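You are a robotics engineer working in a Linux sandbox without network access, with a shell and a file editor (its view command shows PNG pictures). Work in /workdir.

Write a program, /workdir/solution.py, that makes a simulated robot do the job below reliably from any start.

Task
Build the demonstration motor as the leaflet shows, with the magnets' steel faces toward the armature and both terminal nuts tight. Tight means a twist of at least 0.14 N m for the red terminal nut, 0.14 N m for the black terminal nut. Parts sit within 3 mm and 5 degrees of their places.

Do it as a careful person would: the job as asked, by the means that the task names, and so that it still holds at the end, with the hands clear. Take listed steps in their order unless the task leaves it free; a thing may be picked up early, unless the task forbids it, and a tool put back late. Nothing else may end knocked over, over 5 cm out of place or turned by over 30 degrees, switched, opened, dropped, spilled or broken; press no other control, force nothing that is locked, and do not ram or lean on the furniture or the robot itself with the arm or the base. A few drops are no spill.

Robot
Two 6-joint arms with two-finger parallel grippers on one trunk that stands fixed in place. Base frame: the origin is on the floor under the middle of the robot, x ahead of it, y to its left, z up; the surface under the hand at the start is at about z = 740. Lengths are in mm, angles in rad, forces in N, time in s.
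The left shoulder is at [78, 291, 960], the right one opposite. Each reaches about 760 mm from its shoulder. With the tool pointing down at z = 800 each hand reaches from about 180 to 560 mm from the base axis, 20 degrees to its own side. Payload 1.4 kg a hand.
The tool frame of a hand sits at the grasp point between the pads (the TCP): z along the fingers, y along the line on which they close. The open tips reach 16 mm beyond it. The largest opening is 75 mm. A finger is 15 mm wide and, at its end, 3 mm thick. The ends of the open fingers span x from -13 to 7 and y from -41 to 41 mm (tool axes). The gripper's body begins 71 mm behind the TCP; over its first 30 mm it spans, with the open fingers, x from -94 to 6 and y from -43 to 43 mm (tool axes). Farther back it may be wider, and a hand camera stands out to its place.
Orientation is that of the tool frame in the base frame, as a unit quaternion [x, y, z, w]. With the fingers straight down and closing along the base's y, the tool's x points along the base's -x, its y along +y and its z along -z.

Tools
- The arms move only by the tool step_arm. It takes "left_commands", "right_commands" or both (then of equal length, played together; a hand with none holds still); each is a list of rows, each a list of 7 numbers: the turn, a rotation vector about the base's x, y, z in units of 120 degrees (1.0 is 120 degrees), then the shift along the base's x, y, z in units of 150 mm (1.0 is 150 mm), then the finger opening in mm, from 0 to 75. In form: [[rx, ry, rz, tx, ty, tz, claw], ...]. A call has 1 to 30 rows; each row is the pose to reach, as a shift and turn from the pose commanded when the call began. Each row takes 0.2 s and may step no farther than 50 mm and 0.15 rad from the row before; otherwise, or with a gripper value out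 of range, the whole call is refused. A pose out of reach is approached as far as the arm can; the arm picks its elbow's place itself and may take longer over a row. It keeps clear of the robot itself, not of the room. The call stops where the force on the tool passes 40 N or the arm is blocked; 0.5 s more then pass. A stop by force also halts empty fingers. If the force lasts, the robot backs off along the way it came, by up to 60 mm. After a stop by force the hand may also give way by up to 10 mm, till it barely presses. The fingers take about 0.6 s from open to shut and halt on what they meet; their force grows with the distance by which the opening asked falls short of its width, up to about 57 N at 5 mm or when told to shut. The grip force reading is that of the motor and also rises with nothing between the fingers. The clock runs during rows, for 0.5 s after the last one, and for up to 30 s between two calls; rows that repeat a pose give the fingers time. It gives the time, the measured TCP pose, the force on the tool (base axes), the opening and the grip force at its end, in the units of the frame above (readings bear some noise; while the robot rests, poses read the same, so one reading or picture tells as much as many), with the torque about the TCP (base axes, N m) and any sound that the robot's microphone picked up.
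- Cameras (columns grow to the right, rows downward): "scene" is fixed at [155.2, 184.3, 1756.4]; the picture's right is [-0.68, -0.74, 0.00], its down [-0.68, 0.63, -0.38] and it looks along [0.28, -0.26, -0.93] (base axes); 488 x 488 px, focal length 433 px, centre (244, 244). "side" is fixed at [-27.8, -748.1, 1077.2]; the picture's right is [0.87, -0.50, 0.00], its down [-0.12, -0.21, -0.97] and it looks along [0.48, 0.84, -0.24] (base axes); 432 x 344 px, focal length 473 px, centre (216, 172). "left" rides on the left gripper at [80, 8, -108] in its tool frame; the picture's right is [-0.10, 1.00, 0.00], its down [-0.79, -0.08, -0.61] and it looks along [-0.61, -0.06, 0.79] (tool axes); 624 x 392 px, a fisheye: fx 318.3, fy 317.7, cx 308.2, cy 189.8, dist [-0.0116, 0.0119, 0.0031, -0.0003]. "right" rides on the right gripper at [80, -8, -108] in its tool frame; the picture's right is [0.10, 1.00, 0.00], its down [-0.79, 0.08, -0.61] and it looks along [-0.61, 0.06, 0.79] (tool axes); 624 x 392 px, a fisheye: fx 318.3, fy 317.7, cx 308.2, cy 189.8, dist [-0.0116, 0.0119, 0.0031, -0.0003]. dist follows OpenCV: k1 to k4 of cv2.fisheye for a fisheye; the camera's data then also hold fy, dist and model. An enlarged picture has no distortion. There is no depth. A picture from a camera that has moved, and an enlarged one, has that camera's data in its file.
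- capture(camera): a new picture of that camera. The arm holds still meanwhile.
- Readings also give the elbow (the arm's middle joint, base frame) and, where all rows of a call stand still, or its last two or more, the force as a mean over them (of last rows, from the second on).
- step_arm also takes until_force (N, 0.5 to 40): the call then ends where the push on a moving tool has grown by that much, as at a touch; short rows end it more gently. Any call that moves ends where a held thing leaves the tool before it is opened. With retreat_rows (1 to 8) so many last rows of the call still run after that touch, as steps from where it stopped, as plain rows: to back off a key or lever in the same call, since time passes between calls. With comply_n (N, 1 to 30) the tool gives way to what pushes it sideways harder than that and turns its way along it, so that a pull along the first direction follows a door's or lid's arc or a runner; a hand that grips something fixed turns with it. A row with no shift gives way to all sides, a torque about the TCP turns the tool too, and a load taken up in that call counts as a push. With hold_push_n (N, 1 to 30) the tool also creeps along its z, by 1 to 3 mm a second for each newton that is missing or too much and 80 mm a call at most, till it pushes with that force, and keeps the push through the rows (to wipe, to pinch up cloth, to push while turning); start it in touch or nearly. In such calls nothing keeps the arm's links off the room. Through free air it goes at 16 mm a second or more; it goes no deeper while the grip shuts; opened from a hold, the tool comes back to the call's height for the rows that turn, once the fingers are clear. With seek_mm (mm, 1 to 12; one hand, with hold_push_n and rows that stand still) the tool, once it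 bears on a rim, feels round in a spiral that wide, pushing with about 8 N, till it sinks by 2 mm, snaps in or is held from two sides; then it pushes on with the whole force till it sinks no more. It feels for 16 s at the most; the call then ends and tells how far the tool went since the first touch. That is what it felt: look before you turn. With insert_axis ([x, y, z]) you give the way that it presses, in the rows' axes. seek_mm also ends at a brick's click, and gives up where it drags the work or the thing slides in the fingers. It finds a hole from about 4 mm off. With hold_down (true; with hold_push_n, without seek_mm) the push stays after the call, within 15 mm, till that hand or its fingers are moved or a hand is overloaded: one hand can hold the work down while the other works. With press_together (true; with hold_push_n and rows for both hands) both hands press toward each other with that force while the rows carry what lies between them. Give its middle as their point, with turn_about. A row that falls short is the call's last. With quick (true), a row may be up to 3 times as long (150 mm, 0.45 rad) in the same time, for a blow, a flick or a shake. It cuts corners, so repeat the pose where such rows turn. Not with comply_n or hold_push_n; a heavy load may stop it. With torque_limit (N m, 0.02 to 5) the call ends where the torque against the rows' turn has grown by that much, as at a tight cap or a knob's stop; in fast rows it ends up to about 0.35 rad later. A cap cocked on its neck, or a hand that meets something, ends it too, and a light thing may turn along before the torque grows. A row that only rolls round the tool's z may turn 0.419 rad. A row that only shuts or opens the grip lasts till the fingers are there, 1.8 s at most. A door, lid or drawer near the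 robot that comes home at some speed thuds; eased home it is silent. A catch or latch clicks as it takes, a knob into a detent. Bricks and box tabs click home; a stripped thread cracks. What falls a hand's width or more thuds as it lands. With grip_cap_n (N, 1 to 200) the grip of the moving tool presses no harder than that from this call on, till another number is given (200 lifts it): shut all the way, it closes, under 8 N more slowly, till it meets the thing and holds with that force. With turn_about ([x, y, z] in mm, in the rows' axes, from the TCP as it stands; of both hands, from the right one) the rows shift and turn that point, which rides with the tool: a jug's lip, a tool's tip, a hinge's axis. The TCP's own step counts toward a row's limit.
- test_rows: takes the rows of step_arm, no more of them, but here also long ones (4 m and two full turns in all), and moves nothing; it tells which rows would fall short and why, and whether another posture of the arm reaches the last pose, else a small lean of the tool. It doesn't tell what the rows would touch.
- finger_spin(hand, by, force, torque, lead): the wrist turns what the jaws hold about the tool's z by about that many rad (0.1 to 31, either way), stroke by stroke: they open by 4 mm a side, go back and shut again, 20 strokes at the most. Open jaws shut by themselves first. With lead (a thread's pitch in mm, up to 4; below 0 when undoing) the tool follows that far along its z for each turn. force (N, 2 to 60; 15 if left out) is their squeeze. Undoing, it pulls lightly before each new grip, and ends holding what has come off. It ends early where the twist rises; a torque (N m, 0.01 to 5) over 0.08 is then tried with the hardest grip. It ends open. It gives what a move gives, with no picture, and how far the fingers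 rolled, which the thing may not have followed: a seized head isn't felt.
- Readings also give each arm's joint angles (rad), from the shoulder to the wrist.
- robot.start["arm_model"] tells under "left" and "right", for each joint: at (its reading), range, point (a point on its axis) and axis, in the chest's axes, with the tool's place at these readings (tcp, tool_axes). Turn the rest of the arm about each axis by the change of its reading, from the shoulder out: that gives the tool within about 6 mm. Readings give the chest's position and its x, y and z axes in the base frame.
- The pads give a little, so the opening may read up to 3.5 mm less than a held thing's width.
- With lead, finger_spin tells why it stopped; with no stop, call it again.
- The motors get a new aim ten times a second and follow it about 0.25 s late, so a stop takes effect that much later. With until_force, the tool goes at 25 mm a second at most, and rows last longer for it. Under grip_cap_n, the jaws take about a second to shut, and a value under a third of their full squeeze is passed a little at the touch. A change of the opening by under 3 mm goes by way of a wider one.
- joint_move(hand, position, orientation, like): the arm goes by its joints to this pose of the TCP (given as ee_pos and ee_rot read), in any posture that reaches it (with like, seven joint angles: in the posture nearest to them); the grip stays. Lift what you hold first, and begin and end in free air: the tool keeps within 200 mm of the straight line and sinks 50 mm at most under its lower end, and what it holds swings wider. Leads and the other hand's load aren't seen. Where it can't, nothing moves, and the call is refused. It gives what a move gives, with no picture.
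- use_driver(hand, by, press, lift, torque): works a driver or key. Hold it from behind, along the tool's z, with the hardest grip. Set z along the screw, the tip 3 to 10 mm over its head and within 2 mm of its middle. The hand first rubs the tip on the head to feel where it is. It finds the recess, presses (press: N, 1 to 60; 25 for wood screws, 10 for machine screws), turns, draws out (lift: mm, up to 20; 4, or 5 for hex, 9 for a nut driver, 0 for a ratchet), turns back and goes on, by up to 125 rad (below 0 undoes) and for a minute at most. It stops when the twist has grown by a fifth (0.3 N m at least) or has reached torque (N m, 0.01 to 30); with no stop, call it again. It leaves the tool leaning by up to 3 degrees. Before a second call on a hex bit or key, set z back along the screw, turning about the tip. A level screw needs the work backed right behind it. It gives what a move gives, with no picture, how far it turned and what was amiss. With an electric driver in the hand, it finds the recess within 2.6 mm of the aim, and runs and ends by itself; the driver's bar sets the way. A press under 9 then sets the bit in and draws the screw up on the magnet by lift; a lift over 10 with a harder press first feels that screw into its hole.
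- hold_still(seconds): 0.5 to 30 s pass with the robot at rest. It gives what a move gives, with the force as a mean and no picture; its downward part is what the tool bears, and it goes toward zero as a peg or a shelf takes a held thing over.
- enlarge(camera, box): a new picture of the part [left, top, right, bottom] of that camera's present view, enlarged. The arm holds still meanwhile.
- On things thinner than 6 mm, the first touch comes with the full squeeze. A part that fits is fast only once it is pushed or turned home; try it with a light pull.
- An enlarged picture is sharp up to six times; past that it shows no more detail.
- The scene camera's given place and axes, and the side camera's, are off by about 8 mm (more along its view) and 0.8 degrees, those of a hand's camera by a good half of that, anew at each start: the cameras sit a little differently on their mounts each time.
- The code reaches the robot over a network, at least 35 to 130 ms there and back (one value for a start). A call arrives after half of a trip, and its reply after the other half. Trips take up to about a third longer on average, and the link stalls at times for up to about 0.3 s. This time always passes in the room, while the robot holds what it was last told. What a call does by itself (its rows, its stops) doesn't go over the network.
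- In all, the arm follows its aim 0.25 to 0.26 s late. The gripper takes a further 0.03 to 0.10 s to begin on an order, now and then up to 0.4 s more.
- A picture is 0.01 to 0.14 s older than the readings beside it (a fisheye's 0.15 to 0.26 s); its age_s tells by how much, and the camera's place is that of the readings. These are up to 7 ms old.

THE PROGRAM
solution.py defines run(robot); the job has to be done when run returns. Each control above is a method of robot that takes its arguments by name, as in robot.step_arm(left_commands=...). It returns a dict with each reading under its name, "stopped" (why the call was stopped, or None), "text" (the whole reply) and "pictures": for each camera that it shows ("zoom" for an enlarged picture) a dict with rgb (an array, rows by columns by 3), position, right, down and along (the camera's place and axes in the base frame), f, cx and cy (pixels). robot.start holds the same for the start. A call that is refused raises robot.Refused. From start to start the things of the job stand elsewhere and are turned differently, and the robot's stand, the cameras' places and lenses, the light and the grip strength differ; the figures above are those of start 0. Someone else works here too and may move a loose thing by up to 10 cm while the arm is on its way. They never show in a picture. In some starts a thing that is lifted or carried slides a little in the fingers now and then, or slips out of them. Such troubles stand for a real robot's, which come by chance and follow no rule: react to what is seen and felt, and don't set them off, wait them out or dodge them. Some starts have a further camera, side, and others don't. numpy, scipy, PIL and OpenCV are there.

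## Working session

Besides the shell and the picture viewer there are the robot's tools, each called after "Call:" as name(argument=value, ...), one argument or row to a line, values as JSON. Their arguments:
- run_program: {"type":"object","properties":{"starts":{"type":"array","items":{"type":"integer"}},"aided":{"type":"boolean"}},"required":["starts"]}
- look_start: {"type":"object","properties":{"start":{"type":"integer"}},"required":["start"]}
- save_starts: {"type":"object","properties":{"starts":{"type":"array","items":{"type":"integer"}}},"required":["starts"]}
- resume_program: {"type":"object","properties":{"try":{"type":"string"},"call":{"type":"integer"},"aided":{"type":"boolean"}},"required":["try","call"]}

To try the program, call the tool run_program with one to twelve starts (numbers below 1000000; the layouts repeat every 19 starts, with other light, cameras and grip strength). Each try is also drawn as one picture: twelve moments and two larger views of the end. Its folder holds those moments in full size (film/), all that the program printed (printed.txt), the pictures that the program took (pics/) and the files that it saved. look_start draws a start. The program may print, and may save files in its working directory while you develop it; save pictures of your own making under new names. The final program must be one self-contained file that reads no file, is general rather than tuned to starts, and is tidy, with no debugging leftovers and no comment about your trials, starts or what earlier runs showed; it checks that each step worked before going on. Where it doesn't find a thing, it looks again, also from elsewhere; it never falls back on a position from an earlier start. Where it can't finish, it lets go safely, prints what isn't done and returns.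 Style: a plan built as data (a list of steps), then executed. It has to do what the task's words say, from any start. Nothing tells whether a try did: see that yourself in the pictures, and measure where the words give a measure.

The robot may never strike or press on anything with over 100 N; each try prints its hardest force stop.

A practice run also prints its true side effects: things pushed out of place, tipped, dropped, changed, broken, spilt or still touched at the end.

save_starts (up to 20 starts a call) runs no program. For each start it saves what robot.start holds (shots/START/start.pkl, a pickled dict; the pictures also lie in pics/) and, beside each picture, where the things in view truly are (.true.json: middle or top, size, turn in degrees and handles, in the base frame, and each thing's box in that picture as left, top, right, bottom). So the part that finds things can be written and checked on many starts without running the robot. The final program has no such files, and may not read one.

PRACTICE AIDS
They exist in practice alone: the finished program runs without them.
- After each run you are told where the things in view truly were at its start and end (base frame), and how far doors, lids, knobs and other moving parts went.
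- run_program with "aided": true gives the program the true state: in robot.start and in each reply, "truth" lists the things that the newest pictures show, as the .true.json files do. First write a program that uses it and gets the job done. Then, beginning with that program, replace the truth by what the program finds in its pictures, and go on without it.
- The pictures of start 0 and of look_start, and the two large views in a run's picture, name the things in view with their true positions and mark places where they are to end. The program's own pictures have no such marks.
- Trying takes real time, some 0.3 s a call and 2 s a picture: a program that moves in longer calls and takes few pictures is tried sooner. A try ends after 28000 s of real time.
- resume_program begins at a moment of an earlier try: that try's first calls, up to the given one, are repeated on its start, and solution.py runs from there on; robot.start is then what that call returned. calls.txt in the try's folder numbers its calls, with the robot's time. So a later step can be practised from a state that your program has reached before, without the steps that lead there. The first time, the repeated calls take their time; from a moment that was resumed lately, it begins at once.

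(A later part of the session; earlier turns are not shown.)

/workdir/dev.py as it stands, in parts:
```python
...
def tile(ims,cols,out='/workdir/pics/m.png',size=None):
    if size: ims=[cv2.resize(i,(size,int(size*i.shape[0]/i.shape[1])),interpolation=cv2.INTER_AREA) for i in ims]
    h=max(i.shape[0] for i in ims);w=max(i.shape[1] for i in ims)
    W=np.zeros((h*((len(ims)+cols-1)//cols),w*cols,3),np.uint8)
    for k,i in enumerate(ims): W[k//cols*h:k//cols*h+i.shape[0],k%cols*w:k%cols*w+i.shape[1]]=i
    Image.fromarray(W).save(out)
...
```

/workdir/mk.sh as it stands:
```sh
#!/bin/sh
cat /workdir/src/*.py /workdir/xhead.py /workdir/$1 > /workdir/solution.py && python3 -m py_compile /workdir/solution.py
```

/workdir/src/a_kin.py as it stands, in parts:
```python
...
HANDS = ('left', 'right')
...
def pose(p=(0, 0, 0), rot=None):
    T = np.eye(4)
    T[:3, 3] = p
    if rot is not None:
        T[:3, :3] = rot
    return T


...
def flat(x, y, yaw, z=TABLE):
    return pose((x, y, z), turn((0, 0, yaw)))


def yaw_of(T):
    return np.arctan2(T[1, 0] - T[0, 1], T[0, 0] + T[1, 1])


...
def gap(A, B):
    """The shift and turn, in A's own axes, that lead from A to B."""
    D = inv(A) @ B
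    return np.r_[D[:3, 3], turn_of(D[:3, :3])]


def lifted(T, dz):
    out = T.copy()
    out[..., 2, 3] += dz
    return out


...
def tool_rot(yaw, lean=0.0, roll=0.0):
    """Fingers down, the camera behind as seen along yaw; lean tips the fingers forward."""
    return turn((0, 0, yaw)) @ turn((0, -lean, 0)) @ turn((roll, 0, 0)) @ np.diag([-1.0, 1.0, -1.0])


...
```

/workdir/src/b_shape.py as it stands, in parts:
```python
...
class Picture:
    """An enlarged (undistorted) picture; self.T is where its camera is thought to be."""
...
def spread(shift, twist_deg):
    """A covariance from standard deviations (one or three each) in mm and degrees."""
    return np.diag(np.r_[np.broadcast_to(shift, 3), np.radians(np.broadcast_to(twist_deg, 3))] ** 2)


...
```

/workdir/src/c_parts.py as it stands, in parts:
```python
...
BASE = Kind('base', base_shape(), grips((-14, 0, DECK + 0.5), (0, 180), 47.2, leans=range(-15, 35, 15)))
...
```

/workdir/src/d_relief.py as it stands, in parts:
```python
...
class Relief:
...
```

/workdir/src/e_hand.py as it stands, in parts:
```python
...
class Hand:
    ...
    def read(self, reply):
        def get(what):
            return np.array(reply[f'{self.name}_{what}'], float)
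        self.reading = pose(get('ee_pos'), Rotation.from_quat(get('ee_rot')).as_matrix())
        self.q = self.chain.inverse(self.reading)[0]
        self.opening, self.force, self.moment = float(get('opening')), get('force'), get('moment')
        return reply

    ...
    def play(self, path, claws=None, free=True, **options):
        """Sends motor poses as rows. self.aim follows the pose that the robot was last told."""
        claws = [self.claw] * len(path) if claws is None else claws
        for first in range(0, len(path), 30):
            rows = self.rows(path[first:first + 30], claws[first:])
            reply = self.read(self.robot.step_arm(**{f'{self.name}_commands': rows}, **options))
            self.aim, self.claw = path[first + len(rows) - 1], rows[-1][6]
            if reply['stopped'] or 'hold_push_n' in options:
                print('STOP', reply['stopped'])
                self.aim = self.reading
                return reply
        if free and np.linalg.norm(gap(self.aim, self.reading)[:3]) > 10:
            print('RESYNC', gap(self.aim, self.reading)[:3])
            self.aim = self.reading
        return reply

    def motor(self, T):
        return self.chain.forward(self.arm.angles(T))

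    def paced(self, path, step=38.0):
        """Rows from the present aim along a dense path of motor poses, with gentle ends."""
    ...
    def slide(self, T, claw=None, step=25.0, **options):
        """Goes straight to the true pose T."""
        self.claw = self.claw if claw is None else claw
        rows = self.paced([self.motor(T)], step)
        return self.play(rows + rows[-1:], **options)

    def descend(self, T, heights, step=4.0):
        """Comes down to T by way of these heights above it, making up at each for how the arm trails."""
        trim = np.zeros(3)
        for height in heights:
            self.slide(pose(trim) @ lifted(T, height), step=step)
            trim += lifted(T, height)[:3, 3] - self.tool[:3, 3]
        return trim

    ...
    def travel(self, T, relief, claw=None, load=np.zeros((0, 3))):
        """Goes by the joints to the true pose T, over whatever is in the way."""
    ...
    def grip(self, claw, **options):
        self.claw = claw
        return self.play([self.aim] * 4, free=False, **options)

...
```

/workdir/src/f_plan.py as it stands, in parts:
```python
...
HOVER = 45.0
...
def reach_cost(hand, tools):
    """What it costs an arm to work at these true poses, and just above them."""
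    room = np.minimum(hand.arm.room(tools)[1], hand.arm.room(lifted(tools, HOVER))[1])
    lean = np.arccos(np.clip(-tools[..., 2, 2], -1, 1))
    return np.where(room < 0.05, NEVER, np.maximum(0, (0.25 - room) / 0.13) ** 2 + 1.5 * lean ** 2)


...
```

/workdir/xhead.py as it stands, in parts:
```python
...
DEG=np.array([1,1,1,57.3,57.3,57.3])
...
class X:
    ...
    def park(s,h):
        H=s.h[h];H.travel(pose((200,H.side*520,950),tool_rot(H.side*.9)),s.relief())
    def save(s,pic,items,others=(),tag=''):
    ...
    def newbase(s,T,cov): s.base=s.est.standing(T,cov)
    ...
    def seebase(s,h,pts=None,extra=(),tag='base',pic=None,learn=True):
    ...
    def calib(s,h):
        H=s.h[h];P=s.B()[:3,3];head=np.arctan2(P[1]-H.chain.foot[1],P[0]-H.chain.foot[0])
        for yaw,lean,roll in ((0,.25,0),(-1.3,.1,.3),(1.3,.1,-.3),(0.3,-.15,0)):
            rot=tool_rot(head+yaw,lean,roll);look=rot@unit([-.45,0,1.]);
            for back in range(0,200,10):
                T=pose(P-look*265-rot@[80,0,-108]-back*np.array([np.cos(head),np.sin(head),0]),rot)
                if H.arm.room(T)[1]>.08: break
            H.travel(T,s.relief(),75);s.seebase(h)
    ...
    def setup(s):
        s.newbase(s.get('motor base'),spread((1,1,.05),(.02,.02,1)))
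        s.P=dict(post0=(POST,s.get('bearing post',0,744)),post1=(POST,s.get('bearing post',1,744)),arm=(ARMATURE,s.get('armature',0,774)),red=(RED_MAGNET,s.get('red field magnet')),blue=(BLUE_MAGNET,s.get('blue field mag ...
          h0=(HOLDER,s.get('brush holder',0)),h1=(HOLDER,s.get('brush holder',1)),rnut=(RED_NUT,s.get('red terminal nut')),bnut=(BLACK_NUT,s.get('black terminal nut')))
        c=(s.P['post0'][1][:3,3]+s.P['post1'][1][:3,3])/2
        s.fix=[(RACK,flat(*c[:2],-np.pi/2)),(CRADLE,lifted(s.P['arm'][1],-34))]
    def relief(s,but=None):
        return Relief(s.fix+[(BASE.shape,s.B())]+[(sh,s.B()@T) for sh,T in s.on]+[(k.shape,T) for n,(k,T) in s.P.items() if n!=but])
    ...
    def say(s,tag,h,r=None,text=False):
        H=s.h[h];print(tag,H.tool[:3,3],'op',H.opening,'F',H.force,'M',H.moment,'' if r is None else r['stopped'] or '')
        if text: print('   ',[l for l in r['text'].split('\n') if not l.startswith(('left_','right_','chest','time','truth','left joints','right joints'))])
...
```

```bash
cd /workdir; cut -c1-250 runs/018_start19/printed.txt | head -28; ls runs/018_start19 runs/018_start19/pics | head -40
```

```text
left 100 930 (array([-0.61, -0.62,  2.45,  1.31,  1.57,  0.94]), np.float64(0.22652379231259956)) 14 left hand would fall short: row 13, 14 (row 13: the arm would meet the robot's body; short by 13.0 mm and 0.105 rad; no clear posture reaches the las
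left 100 960 (array([-0.82, -0.76,  2.39,  1.38,  1.42,  0.74]), np.float64(0.15726543219914269)) 14 left hand would fall short: row 13, 14 (row 13: the arm would meet the robot's body; short by 8.0 mm and 0.07 rad; no clear posture reaches the last 
left 120 930 (array([-0.56, -0.53,  2.41,  1.26,  1.57,  0.99]), np.float64(0.2763246416859142)) 14 every row is in reach
left 120 960 (array([-0.72, -0.69,  2.37,  1.31,  1.44,  0.84]), np.float64(0.22285248020182524)) 14 every row is in reach
left 140 930 (array([-0.52, -0.44,  2.37,  1.22,  1.57,  1.03]), np.float64(0.318625480204185)) 14 every row is in reach
left 140 960 (array([-0.66, -0.61,  2.35,  1.25,  1.45,  0.9 ]), np.float64(0.2816495799492411)) 14 every row is in reach
left 160 930 (array([-0.49, -0.36,  2.32,  1.18,  1.57,  1.06]), np.float64(0.35324319568471885)) 14 every row is in reach
left 160 960 (array([-0.6 , -0.54,  2.31,  1.2 ,  1.45,  0.96]), np.float64(0.3333367838531973)) 14 every row is in reach
left 180 930 (array([-0.47, -0.27,  2.26,  1.16,  1.57,  1.08]), np.float64(0.3803105831043052)) 14 every row is in reach
left 180 960 (array([-0.56, -0.46,  2.27,  1.16,  1.46,  1.  ]), np.float64(0.3777544137940587)) 14 every row is in reach
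left [180.1 329.3 932. ] [177.22 330.28 930.45] [ 0.5  0.7 -0.3]
right 100 930 (array([-0.61, -0.62,  2.45,  1.31,  1.57,  0.94]), np.float64(0.2264004416531431)) 14 right hand would fall short: row 13, 14 (row 13: the arm would meet the robot's body; short by 11.0 mm and 0.07 rad; no clear posture reaches the las
right 100 960 (array([-0.82, -0.76,  2.39,  1.38,  1.42,  0.74]), np.float64(0.15711323550100187)) 14 right hand would fall short: row 13, 14 (row 13: the arm would meet the robot's body; short by 6.0 mm and 0.052 rad; no clear posture reaches the la
right 120 930 (array([-0.56, -0.53,  2.41,  1.26,  1.57,  0.99]), np.float64(0.27616844822749065)) 14 every row is in reach
right 120 960 (array([-0.73, -0.69,  2.37,  1.31,  1.44,  0.83]), np.float64(0.2226740700434393)) 14 every row is in reach
right 140 930 (array([-0.52, -0.44,  2.37,  1.22,  1.57,  1.03]), np.float64(0.31844045980875424)) 14 every row is in reach
right 140 960 (array([-0.66, -0.61,  2.34,  1.25,  1.45,  0.9 ]), np.float64(0.2814469846454106)) 14 every row is in reach
right 160 930 (array([-0.49, -0.36,  2.32,  1.18,  1.57,  1.06]), np.float64(0.3530326953872074)) 14 every row is in reach
right 160 960 (array([-0.6 , -0.54,  2.31,  1.2 ,  1.45,  0.96]), np.float64(0.33311163318495285)) 14 every row is in reach
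right 180 930 (array([-0.47, -0.27,  2.26,  1.16,  1.57,  1.08]), np.float64(0.3800773504314059)) 14 every row is in reach
right 180 960 (array([-0.56, -0.46,  2.27,  1.16,  1.46,  1.  ]), np.float64(0.3775082510879637)) 14 every row is in reach
right [ 178.3 -328.8  932.5] [ 177.27 -330.52  930.44] [ 0.1 -0.3 -0.4]
{'position': array([ 667.4, -168.2, 1737.6]), 'right': array([0.63, 0.78, 0.  ]), 'down': array([ 0.73, -0.58, -0.36]), 'along': array([-0.28,  0.23, -0.93]), 'f': 1535.7, 'cx': 726.0, 'cy': 726.0, 'age_s': 0.095} (488, 488, 3)
{'position': array([ 667.4, -168.2, 1737.6]), 'right': array([0.63, 0.78, 0.  ]), 'down': array([ 0.73, -0.58, -0.36]), 'along': array([-0.28,  0.23, -0.93]), 'f': 1535.7, 'cx': 244.0, 'cy': 726.0, 'age_s': 0.108} (488, 488, 3)
{'position': array([ 667.4, -168.2, 1737.6]), 'right': array([0.63, 0.78, 0.  ]), 'down': array([ 0.73, -0.58, -0.36]), 'along': array([-0.28,  0.23, -0.93]), 'f': 1535.7, 'cx': -238.0, 'cy': 726.0, 'age_s': 0.098} (488, 488, 3)
{'position': array([ 667.4, -168.2, 1737.6]), 'right': array([0.63, 0.78, 0.  ]), 'down': array([ 0.73, -0.58, -0.36]), 'along': array([-0.28,  0.23, -0.93]), 'f': 1535.7, 'cx': 726.0, 'cy': 244.0, 'age_s': 0.08} (488, 488, 3)
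{'position': array([ 667.4, -168.2, 1737.6]), 'right': array([0.63, 0.78, 0.  ]), 'down': array([ 0.73, -0.58, -0.36]), 'along': array([-0.28,  0.23, -0.93]), 'f': 1535.7, 'cx': 244.0, 'cy': 244.0, 'age_s': 0.103} (488, 488, 3)
{'position': array([ 667.4, -168.2, 1737.6]), 'right': array([0.63, 0.78, 0.  ]), 'down': array([ 0.73, -0.58, -0.36]), 'along': array([-0.28,  0.23, -0.93]), 'f': 1535.7, 'cx': -238.0, 'cy': 244.0, 'age_s': 0.093} (488, 488, 3)
runs/018_start19:
calls.txt
film
film.png
pics
printed.txt
scene.pkl
solution.py

runs/018_start19/pics:
000_left.json
000_left.png
000_right.json
000_right.png
000_scene.json
000_scene.png
000_side.json
000_side.png
024_zoom.json
024_zoom.png
025_zoom.json
025_zoom.png
026_zoom.json
026_zoom.png
027_zoom.json
027_zoom.png
029_zoom.json
029_zoom.png
030_zoom.json
030_zoom.png
031_zoom.json
031_zoom.png
032_zoom.json
032_zoom.png
033_zoom.json
033_zoom.png
034_scene.json
034_scene.png
```

```bash
cd /workdir; cat > x7.py <<'E'
def run(robot):
    x=X(robot);rel=Relief([])
    for h in HANDS:
        H=x.h[h];r=130
        H.travel(pose((H.chain.foot[0]+r*.97,H.chain.foot[1]+H.side*r*.25,935),tool_rot(H.side*1.55)),rel)
    ps=[]
    for j in range(3):
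        for i in range(3):
            r=robot.enlarge(camera='scene',box=[i*162,j*162,i*162+164,j*162+164]);p=r['pictures']['zoom'];ps.append(p)
    r=robot.capture(camera='scene')
    pickle.dump(dict(tiles=ps,full=r['pictures']['scene'],truth=r['truth'],start={k:v for k,v in robot.start.items()}),open('scene.pkl','wb'))
E
./mk.sh x7.py
```

```text
(no output)
```

Call:
run_program(
  starts=[20,21,22,23,24,25,26,27,28,29,30,31],
  aided=true,
)

```text
start 20: the program ran to its end; ended at 8 s after 12 calls; force stops 0; side effects: none; picture: runs/019_start20/film.png
truly, at the start (base frame, mm): motor base middle [482.0, -54.0, 760.0], turned -1.0 degrees; armature middle [590.0, 215.0, 774.0], turned -90.0 degrees; bearing post middle [470.0, 230.0, 771.0], turned -90.0 degrees; red field magnet middle [407.0, -412.0, 770.0], turned -117.0 degrees; brush holder middle [536.0, -310.0, 762.0], turned -167.0 degrees; bearing post middle [470.0, 170.0, 771.0], turned -90.0 degrees; blue field magnet middle [466.0, 66.0, 770.0], turned -101.0 degrees; brush holder middle [520.0, -409.0, 762.0], turned 153.0 degrees; red terminal nut middle [514.0, -206.0, 747.0], turned 83.0 degrees; black terminal nut middle [436.0, -224.0, 747.0], turned 170.0 degrees
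truly, at the end (base frame, mm): motor base middle [482.0, -54.0, 760.0], turned -1.0 degrees; armature middle [590.0, 215.0, 774.0], turned -90.0 degrees; bearing post middle [470.0, 230.0, 771.0], turned -90.0 degrees; red field magnet middle [407.0, -412.0, 770.0], turned -117.0 degrees; brush holder middle [536.0, -310.0, 762.0], turned -167.0 degrees; bearing post middle [470.0, 170.0, 771.0], turned -90.0 degrees; blue field magnet middle [466.0, 66.0, 770.0], turned -101.0 degrees; brush holder middle [520.0, -409.0, 762.0], turned 153.0 degrees; red terminal nut middle [514.0, -206.0, 747.0], turned 83.0 degrees; black terminal nut middle [436.0, -224.0, 747.0], turned 170.0 degrees

start 21: the program ran to its end; ended at 9 s after 12 calls; force stops 0; side effects: none; picture: runs/019_start21/film.png
truly, at the start (base frame, mm): motor base middle [514.0, -84.0, 760.0], turned 89.0 degrees; armature middle [590.0, 165.0, 774.0], turned -90.0 degrees; bearing post middle [470.0, 180.0, 771.0], turned -90.0 degrees; red field magnet middle [461.0, -235.0, 770.0], turned 81.0 degrees; brush holder middle [414.0, 64.0, 762.0], turned -166.0 degrees; bearing post middle [470.0, 120.0, 771.0], turned -90.0 degrees; blue field magnet middle [567.0, -335.0, 770.0], turned -84.0 degrees; brush holder middle [397.0, -344.0, 762.0], turned 24.0 degrees; red terminal nut middle [517.0, -286.0, 747.0], turned -179.0 degrees; black terminal nut middle [323.0, -144.0, 747.0], turned 81.0 degrees
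truly, at the end (base frame, mm): motor base middle [514.0, -84.0, 760.0], turned 89.0 degrees; armature middle [590.0, 165.0, 774.0], turned -90.0 degrees; bearing post middle [470.0, 180.0, 771.0], turned -90.0 degrees; red field magnet middle [461.0, -235.0, 770.0], turned 81.0 degrees; brush holder middle [414.0, 64.0, 762.0], turned -166.0 degrees; bearing post middle [470.0, 120.0, 771.0], turned -90.0 degrees; blue field magnet middle [567.0, -335.0, 770.0], turned -84.0 degrees; brush holder middle [397.0, -344.0, 762.0], turned 24.0 degrees; red terminal nut middle [517.0, -286.0, 747.0], turned -179.0 degrees; black terminal nut middle [323.0, -144.0, 747.0], turned 81.0 degrees

start 22: the program ran to its end; ended at 8 s after 12 calls; force stops 0; side effects: none; picture: runs/019_start22/film.png
truly, at the start (base frame, mm): motor base middle [499.0, -150.0, 760.0], turned 30.0 degrees; armature middle [590.0, 115.0, 774.0], turned -90.0 degrees; bearing post middle [470.0, 130.0, 771.0], turned -90.0 degrees; red field magnet middle [529.0, -512.0, 770.0], turned -10.0 degrees; brush holder middle [661.0, -370.0, 762.0], turned -65.0 degrees; bearing post middle [470.0, 70.0, 771.0], turned -90.0 degrees; blue field magnet middle [486.0, -301.0, 770.0], turned -12.0 degrees; brush holder middle [553.0, -396.0, 762.0], turned 72.0 degrees; red terminal nut middle [480.0, -488.0, 750.0], turned -4.0 degrees; black terminal nut middle [648.0, -196.0, 747.0], turned -146.0 degrees
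truly, at the end (base frame, mm): motor base middle [499.0, -150.0, 760.0], turned 30.0 degrees; armature middle [590.0, 115.0, 774.0], turned -90.0 degrees; bearing post middle [470.0, 130.0, 771.0], turned -90.0 degrees; red field magnet middle [529.0, -512.0, 770.0], turned -10.0 degrees; brush holder middle [661.0, -370.0, 762.0], turned -65.0 degrees; bearing post middle [470.0, 70.0, 771.0], turned -90.0 degrees; blue field magnet middle [486.0, -301.0, 770.0], turned -12.0 degrees; brush holder middle [553.0, -396.0, 762.0], turned 72.0 degrees; red terminal nut middle [480.0, -488.0, 750.0], turned -4.0 degrees; black terminal nut middle [648.0, -196.0, 747.0], turned -146.0 degrees

start 23: the program ran to its end; ended at 8 s after 12 calls; force stops 0; side effects: none; picture: runs/019_start23/film.png
truly, at the start (base frame, mm): motor base middle [480.0, 28.0, 760.0], turned -12.0 degrees; armature middle [590.0, 215.0, 774.0], turned -90.0 degrees; bearing post middle [470.0, 230.0, 771.0], turned -90.0 degrees; red field magnet middle [497.0, -214.0, 770.0], turned 41.0 degrees; brush holder middle [566.0, -320.0, 762.0], turned 128.0 degrees; bearing post middle [470.0, 170.0, 771.0], turned -90.0 degrees; blue field magnet middle [636.0, 15.0, 770.0], turned 16.0 degrees; brush holder middle [343.0, -332.0, 762.0], turned -165.0 degrees; red terminal nut middle [389.0, -421.0, 747.0], turned -103.0 degrees; black terminal nut middle [566.0, -109.0, 747.0], turned 73.0 degrees
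truly, at the end (base frame, mm): motor base middle [480.0, 28.0, 760.0], turned -12.0 degrees; armature middle [590.0, 215.0, 774.0], turned -90.0 degrees; bearing post middle [470.0, 230.0, 771.0], turned -90.0 degrees; red field magnet middle [497.0, -214.0, 770.0], turned 41.0 degrees; brush holder middle [566.0, -320.0, 762.0], turned 128.0 degrees; bearing post middle [470.0, 170.0, 771.0], turned -90.0 degrees; blue field magnet middle [636.0, 15.0, 770.0], turned 16.0 degrees; brush holder middle [343.0, -332.0, 762.0], turned -165.0 degrees; red terminal nut middle [389.0, -421.0, 747.0], turned -103.0 degrees; black terminal nut middle [566.0, -109.0, 747.0], turned 73.0 degrees

start 24: the program ran to its end; ended at 8 s after 12 calls; force stops 0; side effects: none; picture: runs/019_start24/film.png
truly, at the start (base frame, mm): motor base middle [373.0, -17.0, 760.0], turned 10.0 degrees; armature middle [590.0, 215.0, 774.0], turned -90.0 degrees; bearing post middle [470.0, 230.0, 771.0], turned -90.0 degrees; red field magnet middle [446.0, -239.0, 770.0], turned -62.0 degrees; brush holder middle [639.0, 28.0, 762.0], turned -117.0 degrees; bearing post middle [470.0, 170.0, 771.0], turned -90.0 degrees; blue field magnet middle [567.0, -108.0, 770.0], turned 146.0 degrees; brush holder middle [457.0, -177.0, 762.0], turned 140.0 degrees; red terminal nut middle [567.0, -323.0, 747.0], turned 13.0 degrees; black terminal nut middle [555.0, -171.0, 747.0], turned 3.0 degrees
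truly, at the end (base frame, mm): motor base middle [373.0, -17.0, 760.0], turned 10.0 degrees; armature middle [590.0, 215.0, 774.0], turned -90.0 degrees; bearing post middle [470.0, 230.0, 771.0], turned -90.0 degrees; red field magnet middle [446.0, -239.0, 770.0], turned -62.0 degrees; brush holder middle [639.0, 28.0, 762.0], turned -117.0 degrees; bearing post middle [470.0, 170.0, 771.0], turned -90.0 degrees; blue field magnet middle [567.0, -108.0, 770.0], turned 146.0 degrees; brush holder middle [457.0, -177.0, 762.0], turned 140.0 degrees; red terminal nut middle [567.0, -323.0, 747.0], turned 13.0 degrees; black terminal nut middle [555.0, -171.0, 747.0], turned 3.0 degrees

start 25: the program ran to its end; ended at 8 s after 12 calls; force stops 0; side effects: none; picture: runs/019_start25/film.png
truly, at the start (base frame, mm): motor base middle [461.0, -85.0, 760.0], turned 13.0 degrees; armature middle [590.0, 165.0, 774.0], turned -90.0 degrees; bearing post middle [470.0, 180.0, 771.0], turned -90.0 degrees; red field magnet middle [617.0, -196.0, 770.0], turned 179.0 degrees; brush holder middle [533.0, -479.0, 762.0], turned -163.0 degrees; bearing post middle [470.0, 120.0, 771.0], turned -90.0 degrees; blue field magnet middle [481.0, -272.0, 770.0], turned -139.0 degrees; brush holder middle [550.0, -235.0, 762.0], turned 103.0 degrees; red terminal nut middle [630.0, -340.0, 747.0], turned -49.0 degrees; black terminal nut middle [354.0, -371.0, 747.0], turned 23.0 degrees
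truly, at the end (base frame, mm): motor base middle [461.0, -85.0, 760.0], turned 13.0 degrees; armature middle [590.0, 165.0, 774.0], turned -90.0 degrees; bearing post middle [470.0, 180.0, 771.0], turned -90.0 degrees; red field magnet middle [617.0, -196.0, 770.0], turned 179.0 degrees; brush holder middle [533.0, -479.0, 762.0], turned -163.0 degrees; bearing post middle [470.0, 120.0, 771.0], turned -90.0 degrees; blue field magnet middle [481.0, -272.0, 770.0], turned -139.0 degrees; brush holder middle [550.0, -235.0, 762.0], turned 103.0 degrees; red terminal nut middle [630.0, -340.0, 747.0], turned -49.0 degrees; black terminal nut middle [354.0, -371.0, 747.0], turned 23.0 degrees

start 26: the program ran to its end; ended at 9 s after 12 calls; force stops 0; side effects: none; picture: runs/019_start26/film.png
truly, at the start (base frame, mm): motor base middle [398.0, -11.0, 760.0], turned 4.0 degrees; armature middle [640.0, 165.0, 774.0], turned -90.0 degrees; bearing post middle [520.0, 180.0, 771.0], turned -90.0 degrees; red field magnet middle [508.0, -272.0, 770.0], turned -46.0 degrees; brush holder middle [618.0, -187.0, 762.0], turned -8.0 degrees; bearing post middle [520.0, 120.0, 771.0], turned -90.0 degrees; blue field magnet middle [396.0, -314.0, 770.0], turned -153.0 degrees; brush holder middle [559.0, -122.0, 762.0], turned 11.0 degrees; red terminal nut middle [551.0, -209.0, 747.0], turned 174.0 degrees; black terminal nut middle [474.0, -136.0, 747.0], turned -135.0 degrees
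truly, at the end (base frame, mm): motor base middle [398.0, -11.0, 760.0], turned 4.0 degrees; armature middle [640.0, 165.0, 774.0], turned -90.0 degrees; bearing post middle [520.0, 180.0, 771.0], turned -90.0 degrees; red field magnet middle [508.0, -272.0, 770.0], turned -46.0 degrees; brush holder middle [618.0, -187.0, 762.0], turned -8.0 degrees; bearing post middle [520.0, 120.0, 771.0], turned -90.0 degrees; blue field magnet middle [396.0, -314.0, 770.0], turned -153.0 degrees; brush holder middle [559.0, -122.0, 762.0], turned 11.0 degrees; red terminal nut middle [551.0, -209.0, 747.0], turned 174.0 degrees; black terminal nut middle [474.0, -136.0, 747.0], turned -135.0 degrees

start 27: the program ran to its end; ended at 9 s after 12 calls; force stops 0; side effects: none; picture: runs/019_start27/film.png
truly, at the start (base frame, mm): motor base middle [413.0, -43.0, 760.0], turned 81.0 degrees; armature middle [590.0, 215.0, 774.0], turned -90.0 degrees; bearing post middle [470.0, 230.0, 771.0], turned -90.0 degrees; red field magnet middle [585.0, -105.0, 770.0], turned -57.0 degrees; brush holder middle [541.0, 64.0, 762.0], turned 129.0 degrees; bearing post middle [470.0, 170.0, 771.0], turned -90.0 degrees; blue field magnet middle [565.0, 4.0, 770.0], turned -55.0 degrees; brush holder middle [349.0, -437.0, 762.0], turned -164.0 degrees; red terminal nut middle [706.0, -267.0, 747.0], turned -139.0 degrees; black terminal nut middle [551.0, -299.0, 747.0], turned 113.0 degrees
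truly, at the end (base frame, mm): motor base middle [413.0, -43.0, 760.0], turned 81.0 degrees; armature middle [590.0, 215.0, 774.0], turned -90.0 degrees; bearing post middle [470.0, 230.0, 771.0], turned -90.0 degrees; red field magnet middle [585.0, -105.0, 770.0], turned -57.0 degrees; brush holder middle [541.0, 64.0, 762.0], turned 129.0 degrees; bearing post middle [470.0, 170.0, 771.0], turned -90.0 degrees; blue field magnet middle [565.0, 4.0, 770.0], turned -55.0 degrees; brush holder middle [349.0, -437.0, 762.0], turned -164.0 degrees; red terminal nut middle [706.0, -267.0, 747.0], turned -139.0 degrees; black terminal nut middle [551.0, -299.0, 747.0], turned 113.0 degrees

start 28: the program ran to its end; ended at 8 s after 12 calls; force stops 0; side effects: none; picture: runs/019_start28/film.png
truly, at the start (base frame, mm): motor base middle [394.0, -55.0, 760.0], turned -162.0 degrees; armature middle [640.0, 115.0, 774.0], turned -90.0 degrees; bearing post middle [520.0, 130.0, 771.0], turned -90.0 degrees; red field magnet middle [396.0, -195.0, 770.0], turned 51.0 degrees; brush holder middle [673.0, -308.0, 762.0], turned 42.0 degrees; bearing post middle [520.0, 70.0, 771.0], turned -90.0 degrees; blue field magnet middle [674.0, -393.0, 770.0], turned -142.0 degrees; brush holder middle [413.0, -370.0, 762.0], turned 9.0 degrees; red terminal nut middle [546.0, -343.0, 747.0], turned -92.0 degrees; black terminal nut middle [620.0, -236.0, 747.0], turned -119.0 degrees
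truly, at the end (base frame, mm): motor base middle [394.0, -55.0, 760.0], turned -162.0 degrees; armature middle [640.0, 115.0, 774.0], turned -90.0 degrees; bearing post middle [520.0, 130.0, 771.0], turned -90.0 degrees; red field magnet middle [396.0, -195.0, 770.0], turned 51.0 degrees; brush holder middle [673.0, -308.0, 762.0], turned 42.0 degrees; bearing post middle [520.0, 70.0, 771.0], turned -90.0 degrees; blue field magnet middle [674.0, -393.0, 770.0], turned -142.0 degrees; brush holder middle [413.0, -370.0, 762.0], turned 9.0 degrees; red terminal nut middle [546.0, -343.0, 747.0], turned -92.0 degrees; black terminal nut middle [620.0, -236.0, 747.0], turned -119.0 degrees

start 29: the program ran to its end; ended at 9 s after 12 calls; force stops 0; side effects: none; picture: runs/019_start29/film.png
truly, at the start (base frame, mm): motor base middle [357.0, 109.0, 760.0], turned 10.0 degrees; armature middle [590.0, 315.0, 774.0], turned -90.0 degrees; bearing post middle [470.0, 330.0, 771.0], turned -90.0 degrees; red field magnet middle [526.0, 111.0, 770.0], turned 2.0 degrees; brush holder middle [557.0, -377.0, 762.0], turned -143.0 degrees; bearing post middle [470.0, 270.0, 771.0], turned -90.0 degrees; blue field magnet middle [393.0, -109.0, 770.0], turned 12.0 degrees; brush holder middle [557.0, -57.0, 762.0], turned -56.0 degrees; red terminal nut middle [592.0, -252.0, 747.0], turned -50.0 degrees; black terminal nut middle [446.0, -39.0, 747.0], turned -29.0 degrees
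truly, at the end (base frame, mm): motor base middle [357.0, 109.0, 760.0], turned 10.0 degrees; armature middle [590.0, 315.0, 774.0], turned -90.0 degrees; bearing post middle [470.0, 330.0, 771.0], turned -90.0 degrees; red field magnet middle [526.0, 111.0, 770.0], turned 2.0 degrees; brush holder middle [557.0, -377.0, 762.0], turned -143.0 degrees; bearing post middle [470.0, 270.0, 771.0], turned -90.0 degrees; blue field magnet middle [393.0, -109.0, 770.0], turned 12.0 degrees; brush holder middle [557.0, -57.0, 762.0], turned -56.0 degrees; red terminal nut middle [592.0, -252.0, 747.0], turned -50.0 degrees; black terminal nut middle [446.0, -39.0, 747.0], turned -29.0 degrees

start 30: the program ran to its end; ended at 8 s after 12 calls; force stops 0; side effects: none; picture: runs/019_start30/film.png
truly, at the start (base frame, mm): motor base middle [429.0, 23.0, 760.0], turned -62.0 degrees; armature middle [590.0, 315.0, 774.0], turned -90.0 degrees; bearing post middle [470.0, 330.0, 771.0], turned -90.0 degrees; red field magnet middle [392.0, -145.0, 770.0], turned 82.0 degrees; brush holder middle [521.0, 183.0, 762.0], turned -3.0 degrees; bearing post middle [470.0, 270.0, 771.0], turned -90.0 degrees; blue field magnet middle [738.0, -256.0, 770.0], turned 132.0 degrees; brush holder middle [578.0, -16.0, 762.0], turned 65.0 degrees; red terminal nut middle [309.0, -155.0, 747.0], turned -126.0 degrees; black terminal nut middle [538.0, -254.0, 747.0], turned 38.0 degrees
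truly, at the end (base frame, mm): motor base middle [429.0, 23.0, 760.0], turned -62.0 degrees; armature middle [590.0, 315.0, 774.0], turned -90.0 degrees; bearing post middle [470.0, 330.0, 771.0], turned -90.0 degrees; red field magnet middle [392.0, -145.0, 770.0], turned 82.0 degrees; brush holder middle [521.0, 183.0, 762.0], turned -3.0 degrees; bearing post middle [470.0, 270.0, 771.0], turned -90.0 degrees; blue field magnet middle [738.0, -256.0, 770.0], turned 132.0 degrees; brush holder middle [578.0, -16.0, 762.0], turned 65.0 degrees; red terminal nut middle [309.0, -155.0, 747.0], turned -126.0 degrees; black terminal nut middle [538.0, -254.0, 747.0], turned 38.0 degrees

start 31: the program ran to its end; ended at 8 s after 12 calls; force stops 0; side effects: none; picture: runs/019_start31/film.png
truly, at the start (base frame, mm): motor base middle [375.0, -62.0, 760.0], turned -24.0 degrees; armature middle [590.0, 115.0, 774.0], turned -90.0 degrees; bearing post middle [470.0, 130.0, 771.0], turned -90.0 degrees; red field magnet middle [331.0, -513.0, 770.0], turned 46.0 degrees; brush holder middle [573.0, -176.0, 762.0], turned -144.0 degrees; bearing post middle [470.0, 70.0, 771.0], turned -90.0 degrees; blue field magnet middle [614.0, -398.0, 770.0], turned 16.0 degrees; brush holder middle [293.0, -432.0, 762.0], turned -145.0 degrees; red terminal nut middle [362.0, -228.0, 747.0], turned -178.0 degrees; black terminal nut middle [610.0, -242.0, 747.0], turned 121.0 degrees
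truly, at the end (base frame, mm): motor base middle [375.0, -62.0, 760.0], turned -24.0 degrees; armature middle [590.0, 115.0, 774.0], turned -90.0 degrees; bearing post middle [470.0, 130.0, 771.0], turned -90.0 degrees; red field magnet middle [331.0, -513.0, 770.0], turned 46.0 degrees; brush holder middle [573.0, -176.0, 762.0], turned -144.0 degrees; bearing post middle [470.0, 70.0, 771.0], turned -90.0 degrees; blue field magnet middle [614.0, -398.0, 770.0], turned 16.0 degrees; brush holder middle [293.0, -432.0, 762.0], turned -145.0 degrees; red terminal nut middle [362.0, -228.0, 747.0], turned -178.0 degrees; black terminal nut middle [610.0, -242.0, 747.0], turned 121.0 degrees
```

Call:
run_program(
  starts=[32,33,34,35,36,37,38],
  aided=true,
)

```text
start 32: the program ran to its end; ended at 8 s after 12 calls; force stops 0; side effects: none; picture: runs/020_start32/film.png
truly, at the start (base frame, mm): motor base middle [502.0, 43.0, 760.0], turned -107.0 degrees; armature middle [640.0, 265.0, 774.0], turned -90.0 degrees; bearing post middle [520.0, 280.0, 771.0], turned -90.0 degrees; red field magnet middle [687.0, -149.0, 770.0], turned 33.0 degrees; brush holder middle [530.0, -164.0, 762.0], turned 35.0 degrees; bearing post middle [520.0, 220.0, 771.0], turned -90.0 degrees; blue field magnet middle [391.0, -302.0, 770.0], turned -32.0 degrees; brush holder middle [702.0, -331.0, 762.0], turned -80.0 degrees; red terminal nut middle [469.0, -132.0, 747.0], turned -162.0 degrees; black terminal nut middle [625.0, 23.0, 747.0], turned -79.0 degrees
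truly, at the end (base frame, mm): motor base middle [502.0, 43.0, 760.0], turned -107.0 degrees; armature middle [640.0, 265.0, 774.0], turned -90.0 degrees; bearing post middle [520.0, 280.0, 771.0], turned -90.0 degrees; red field magnet middle [687.0, -149.0, 770.0], turned 33.0 degrees; brush holder middle [530.0, -164.0, 762.0], turned 35.0 degrees; bearing post middle [520.0, 220.0, 771.0], turned -90.0 degrees; blue field magnet middle [391.0, -302.0, 770.0], turned -32.0 degrees; brush holder middle [702.0, -331.0, 762.0], turned -80.0 degrees; red terminal nut middle [469.0, -132.0, 747.0], turned -162.0 degrees; black terminal nut middle [625.0, 23.0, 747.0], turned -79.0 degrees

start 33: the program ran to its end; ended at 8 s after 12 calls; force stops 0; side effects: none; picture: runs/020_start33/film.png
truly, at the start (base frame, mm): motor base middle [461.0, 32.0, 760.0], turned 67.0 degrees; armature middle [590.0, 315.0, 774.0], turned -90.0 degrees; bearing post middle [470.0, 330.0, 771.0], turned -90.0 degrees; red field magnet middle [597.0, 9.0, 770.0], turned 109.0 degrees; brush holder middle [628.0, -97.0, 762.0], turned 41.0 degrees; bearing post middle [470.0, 270.0, 771.0], turned -90.0 degrees; blue field magnet middle [542.0, -139.0, 770.0], turned -149.0 degrees; brush holder middle [303.0, -100.0, 762.0], turned 180.0 degrees; red terminal nut middle [565.0, -283.0, 747.0], turned 113.0 degrees; black terminal nut middle [549.0, -218.0, 747.0], turned -179.0 degrees
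truly, at the end (base frame, mm): motor base middle [461.0, 32.0, 760.0], turned 67.0 degrees; armature middle [590.0, 315.0, 774.0], turned -90.0 degrees; bearing post middle [470.0, 330.0, 771.0], turned -90.0 degrees; red field magnet middle [597.0, 9.0, 770.0], turned 109.0 degrees; brush holder middle [628.0, -97.0, 762.0], turned 41.0 degrees; bearing post middle [470.0, 270.0, 771.0], turned -90.0 degrees; blue field magnet middle [542.0, -139.0, 770.0], turned -149.0 degrees; brush holder middle [303.0, -100.0, 762.0], turned 180.0 degrees; red terminal nut middle [565.0, -283.0, 747.0], turned 113.0 degrees; black terminal nut middle [549.0, -218.0, 747.0], turned -179.0 degrees

start 34: the program ran to its end; ended at 8 s after 12 calls; force stops 0; side effects: none; picture: runs/020_start34/film.png
truly, at the start (base frame, mm): motor base middle [542.0, -58.0, 760.0], turned -132.0 degrees; armature middle [590.0, 315.0, 774.0], turned -90.0 degrees; bearing post middle [470.0, 330.0, 771.0], turned -90.0 degrees; red field magnet middle [666.0, -318.0, 770.0], turned -112.0 degrees; brush holder middle [564.0, 146.0, 762.0], turned -140.0 degrees; bearing post middle [470.0, 270.0, 771.0], turned -90.0 degrees; blue field magnet middle [360.0, 53.0, 770.0], turned 83.0 degrees; brush holder middle [495.0, 107.0, 762.0], turned 77.0 degrees; red terminal nut middle [539.0, -249.0, 747.0], turned 168.0 degrees; black terminal nut middle [539.0, -361.0, 747.0], turned 50.0 degrees
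truly, at the end (base frame, mm): motor base middle [542.0, -58.0, 760.0], turned -132.0 degrees; armature middle [590.0, 315.0, 774.0], turned -90.0 degrees; bearing post middle [470.0, 330.0, 771.0], turned -90.0 degrees; red field magnet middle [666.0, -318.0, 770.0], turned -112.0 degrees; brush holder middle [564.0, 146.0, 762.0], turned -140.0 degrees; bearing post middle [470.0, 270.0, 771.0], turned -90.0 degrees; blue field magnet middle [360.0, 53.0, 770.0], turned 83.0 degrees; brush holder middle [495.0, 107.0, 762.0], turned 77.0 degrees; red terminal nut middle [539.0, -249.0, 747.0], turned 168.0 degrees; black terminal nut middle [539.0, -361.0, 747.0], turned 50.0 degrees

start 35: the program ran to its end; ended at 8 s after 12 calls; force stops 0; side effects: none; picture: runs/020_start35/film.png
truly, at the start (base frame, mm): motor base middle [499.0, -24.0, 760.0], turned -98.0 degrees; armature middle [590.0, 215.0, 774.0], turned -90.0 degrees; bearing post middle [470.0, 230.0, 771.0], turned -90.0 degrees; red field magnet middle [468.0, -246.0, 770.0], turned -27.0 degrees; brush holder middle [618.0, -189.0, 762.0], turned 123.0 degrees; bearing post middle [470.0, 170.0, 771.0], turned -90.0 degrees; blue field magnet middle [397.0, -288.0, 770.0], turned -105.0 degrees; brush holder middle [605.0, -315.0, 762.0], turned 57.0 degrees; red terminal nut middle [405.0, -231.0, 747.0], turned 42.0 degrees; black terminal nut middle [313.0, -45.0, 747.0], turned -85.0 degrees
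truly, at the end (base frame, mm): motor base middle [499.0, -24.0, 760.0], turned -98.0 degrees; armature middle [590.0, 215.0, 774.0], turned -90.0 degrees; bearing post middle [470.0, 230.0, 771.0], turned -90.0 degrees; red field magnet middle [468.0, -246.0, 770.0], turned -27.0 degrees; brush holder middle [618.0, -189.0, 762.0], turned 123.0 degrees; bearing post middle [470.0, 170.0, 771.0], turned -90.0 degrees; blue field magnet middle [397.0, -288.0, 770.0], turned -105.0 degrees; brush holder middle [605.0, -315.0, 762.0], turned 57.0 degrees; red terminal nut middle [405.0, -231.0, 747.0], turned 42.0 degrees; black terminal nut middle [313.0, -45.0, 747.0], turned -85.0 degrees

start 36: the program ran to its end; ended at 9 s after 12 calls; force stops 0; side effects: none; picture: runs/020_start36/film.png
truly, at the start (base frame, mm): motor base middle [397.0, -19.0, 760.0], turned 26.0 degrees; armature middle [590.0, 215.0, 774.0], turned -90.0 degrees; bearing post middle [470.0, 230.0, 771.0], turned -90.0 degrees; red field magnet middle [405.0, -311.0, 770.0], turned 69.0 degrees; brush holder middle [535.0, -190.0, 762.0], turned -19.0 degrees; bearing post middle [470.0, 170.0, 771.0], turned -90.0 degrees; blue field magnet middle [543.0, 37.0, 770.0], turned -68.0 degrees; brush holder middle [399.0, -384.0, 762.0], turned 114.0 degrees; red terminal nut middle [652.0, -306.0, 747.0], turned -127.0 degrees; black terminal nut middle [616.0, -185.0, 747.0], turned 108.0 degrees
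truly, at the end (base frame, mm): motor base middle [397.0, -19.0, 760.0], turned 26.0 degrees; armature middle [590.0, 215.0, 774.0], turned -90.0 degrees; bearing post middle [470.0, 230.0, 771.0], turned -90.0 degrees; red field magnet middle [405.0, -311.0, 770.0], turned 69.0 degrees; brush holder middle [535.0, -190.0, 762.0], turned -19.0 degrees; bearing post middle [470.0, 170.0, 771.0], turned -90.0 degrees; blue field magnet middle [543.0, 37.0, 770.0], turned -68.0 degrees; brush holder middle [399.0, -384.0, 762.0], turned 114.0 degrees; red terminal nut middle [652.0, -306.0, 747.0], turned -127.0 degrees; black terminal nut middle [616.0, -185.0, 747.0], turned 108.0 degrees

start 37: the program ran to its end; ended at 8 s after 12 calls; force stops 0; side effects: none; picture: runs/020_start37/film.png
truly, at the start (base frame, mm): motor base middle [542.0, 89.0, 760.0], turned 73.0 degrees; armature middle [590.0, 315.0, 774.0], turned -90.0 degrees; bearing post middle [470.0, 330.0, 771.0], turned -90.0 degrees; red field magnet middle [543.0, -283.0, 770.0], turned 109.0 degrees; brush holder middle [607.0, -292.0, 762.0], turned 83.0 degrees; bearing post middle [470.0, 270.0, 771.0], turned -90.0 degrees; blue field magnet middle [548.0, -79.0, 770.0], turned 70.0 degrees; brush holder middle [442.0, -85.0, 762.0], turned 81.0 degrees; red terminal nut middle [389.0, 140.0, 747.0], turned 144.0 degrees; black terminal nut middle [410.0, -203.0, 747.0], turned 19.0 degrees
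truly, at the end (base frame, mm): motor base middle [542.0, 89.0, 760.0], turned 73.0 degrees; armature middle [590.0, 315.0, 774.0], turned -90.0 degrees; bearing post middle [470.0, 330.0, 771.0], turned -90.0 degrees; red field magnet middle [543.0, -283.0, 770.0], turned 109.0 degrees; brush holder middle [607.0, -292.0, 762.0], turned 83.0 degrees; bearing post middle [470.0, 270.0, 771.0], turned -90.0 degrees; blue field magnet middle [548.0, -79.0, 770.0], turned 70.0 degrees; brush holder middle [442.0, -85.0, 762.0], turned 81.0 degrees; red terminal nut middle [389.0, 140.0, 747.0], turned 144.0 degrees; black terminal nut middle [410.0, -203.0, 747.0], turned 19.0 degrees

start 38: the program ran to its end; ended at 8 s after 12 calls; force stops 0; side effects: none; picture: runs/020_start38/film.png
truly, at the start (base frame, mm): motor base middle [561.0, 96.0, 760.0], turned -69.0 degrees; armature middle [590.0, 315.0, 774.0], turned -90.0 degrees; bearing post middle [470.0, 330.0, 771.0], turned -90.0 degrees; red field magnet middle [376.0, 15.0, 770.0], turned 122.0 degrees; brush holder middle [555.0, -93.0, 762.0], turned 37.0 degrees; bearing post middle [470.0, 270.0, 771.0], turned -90.0 degrees; blue field magnet middle [311.0, -224.0, 770.0], turned 67.0 degrees; brush holder middle [436.0, -347.0, 762.0], turned 60.0 degrees; red terminal nut middle [459.0, -134.0, 747.0], turned 143.0 degrees; black terminal nut middle [601.0, -83.0, 747.0], turned -3.0 degrees
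truly, at the end (base frame, mm): motor base middle [561.0, 96.0, 760.0], turned -69.0 degrees; armature middle [590.0, 315.0, 774.0], turned -90.0 degrees; bearing post middle [470.0, 330.0, 771.0], turned -90.0 degrees; red field magnet middle [376.0, 15.0, 770.0], turned 122.0 degrees; brush holder middle [555.0, -93.0, 762.0], turned 37.0 degrees; bearing post middle [470.0, 270.0, 771.0], turned -90.0 degrees; blue field magnet middle [311.0, -224.0, 770.0], turned 67.0 degrees; brush holder middle [436.0, -347.0, 762.0], turned 60.0 degrees; red terminal nut middle [459.0, -134.0, 747.0], turned 143.0 degrees; black terminal nut middle [601.0, -83.0, 747.0], turned -3.0 degrees
```

```bash
cd /workdir; mkdir -p data; for d in runs/019_start* runs/020_start*; do n=${d##*start}; cp $d/scene.pkl data/scene$n.pkl; done; ls data | wc -l
cat >> dev.py <<'E'
def scene(n):
    d=pickle.load(open(f'/workdir/data/scene{n}.pkl','rb'));t=d['tiles'];im=np.zeros((1452,1452,3),np.uint8)
    for p in t:
        x,y=int(round(t[0]['cx']-p['cx'])),int(round(t[0]['cy']-p['cy']));im[y:y+488,x:x+488]=p['rgb']
    return Picture(dict(t[0],rgb=im)),d
E
cat > /tmp/r.py <<'E'
exec(open('/workdir/dev.py').read())
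tile([scene(n)[0].rgb for n in (22,29,34,38)],2,size=700)
E
python3 /tmp/r.py
```

```text
19
```

View /workdir/pics/m.png

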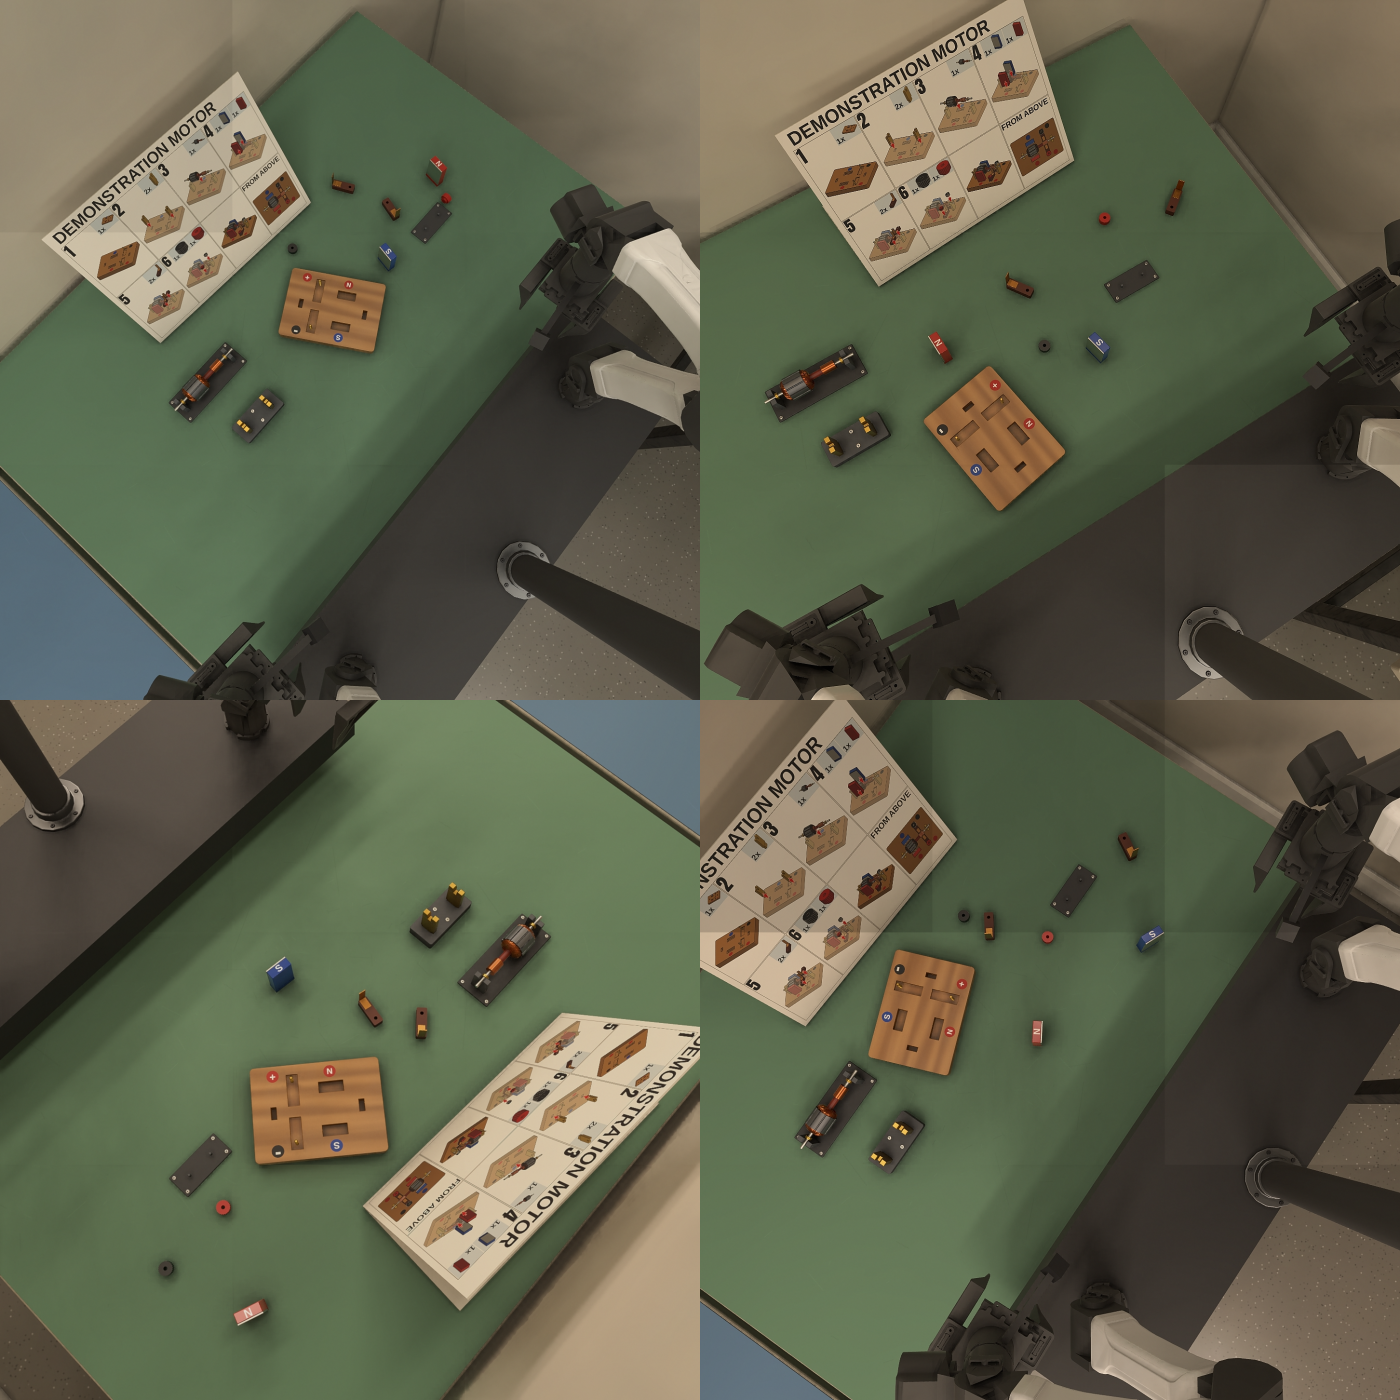

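```bash
cd /workdir; python3 - <<'E'
import re
s=open('xhead.py').read()
s=s.replace("H.travel(pose((200,H.side*520,950),tool_rot(H.side*.9)),s.relief())","H.travel(pose((186,H.side*332,935),tool_rot(H.side*1.55)),s.relief())")
open('xhead.py','w').write(s)
s=open('src/e_hand.py').read()
s=s.replace("""        if free and np.linalg.norm(gap(self.aim, self.reading)[:3]) > 10:
            print('RESYNC', gap(self.aim, self.reading)[:3])
            self.aim = self.reading
""","")
open('src/e_hand.py','w').write(s)
E
cat > x8.py <<'E'
def run(robot):
    x=X(robot);x.setup()
    x.park('right');x.calib('left');H=x.h['left']
    B=x.B();rel=x.relief()
    goal=flat(B[0,3]-90,B[1,3]+60,yaw_of(B)+.7)
    c=reach_cost(H,B@BASE.tools[:,0])+reach_cost(H,goal@BASE.tools[:,0]);print(c)
    G=BASE.tools[c.argmin(),0]
    H.travel(lifted(B@G,HOVER),rel,59);x.seebase('left');B=x.B()
    H.descend(B@G,(20,10,0));x.say('at','left');print(gap(B@G,H.tool)*DEG);x.seebase('left',learn=False)
    r=H.grip(0);x.say('shut','left',r)
    path=[H.motor(flat(*(B[:2,3]+s*(goal[:2,3]-B[:2,3])),yaw_of(B)+.7*s,741)@G) for s in np.linspace(0,1,20)]
    r=H.play(H.paced(path,10)+path[-1:]*2);x.say('moved','left',r);print(gap(goal@G,H.tool)*DEG)
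    x.newbase(goal,spread((6,6,.05),(.02,.02,4)))
    H.grip(59);H.slide(lifted(H.tool,HOVER));x.seebase('left');print(gap(goal,x.B())*DEG)
    x.park('left')
E
./mk.sh x8.py
```

```text
(no output)
```

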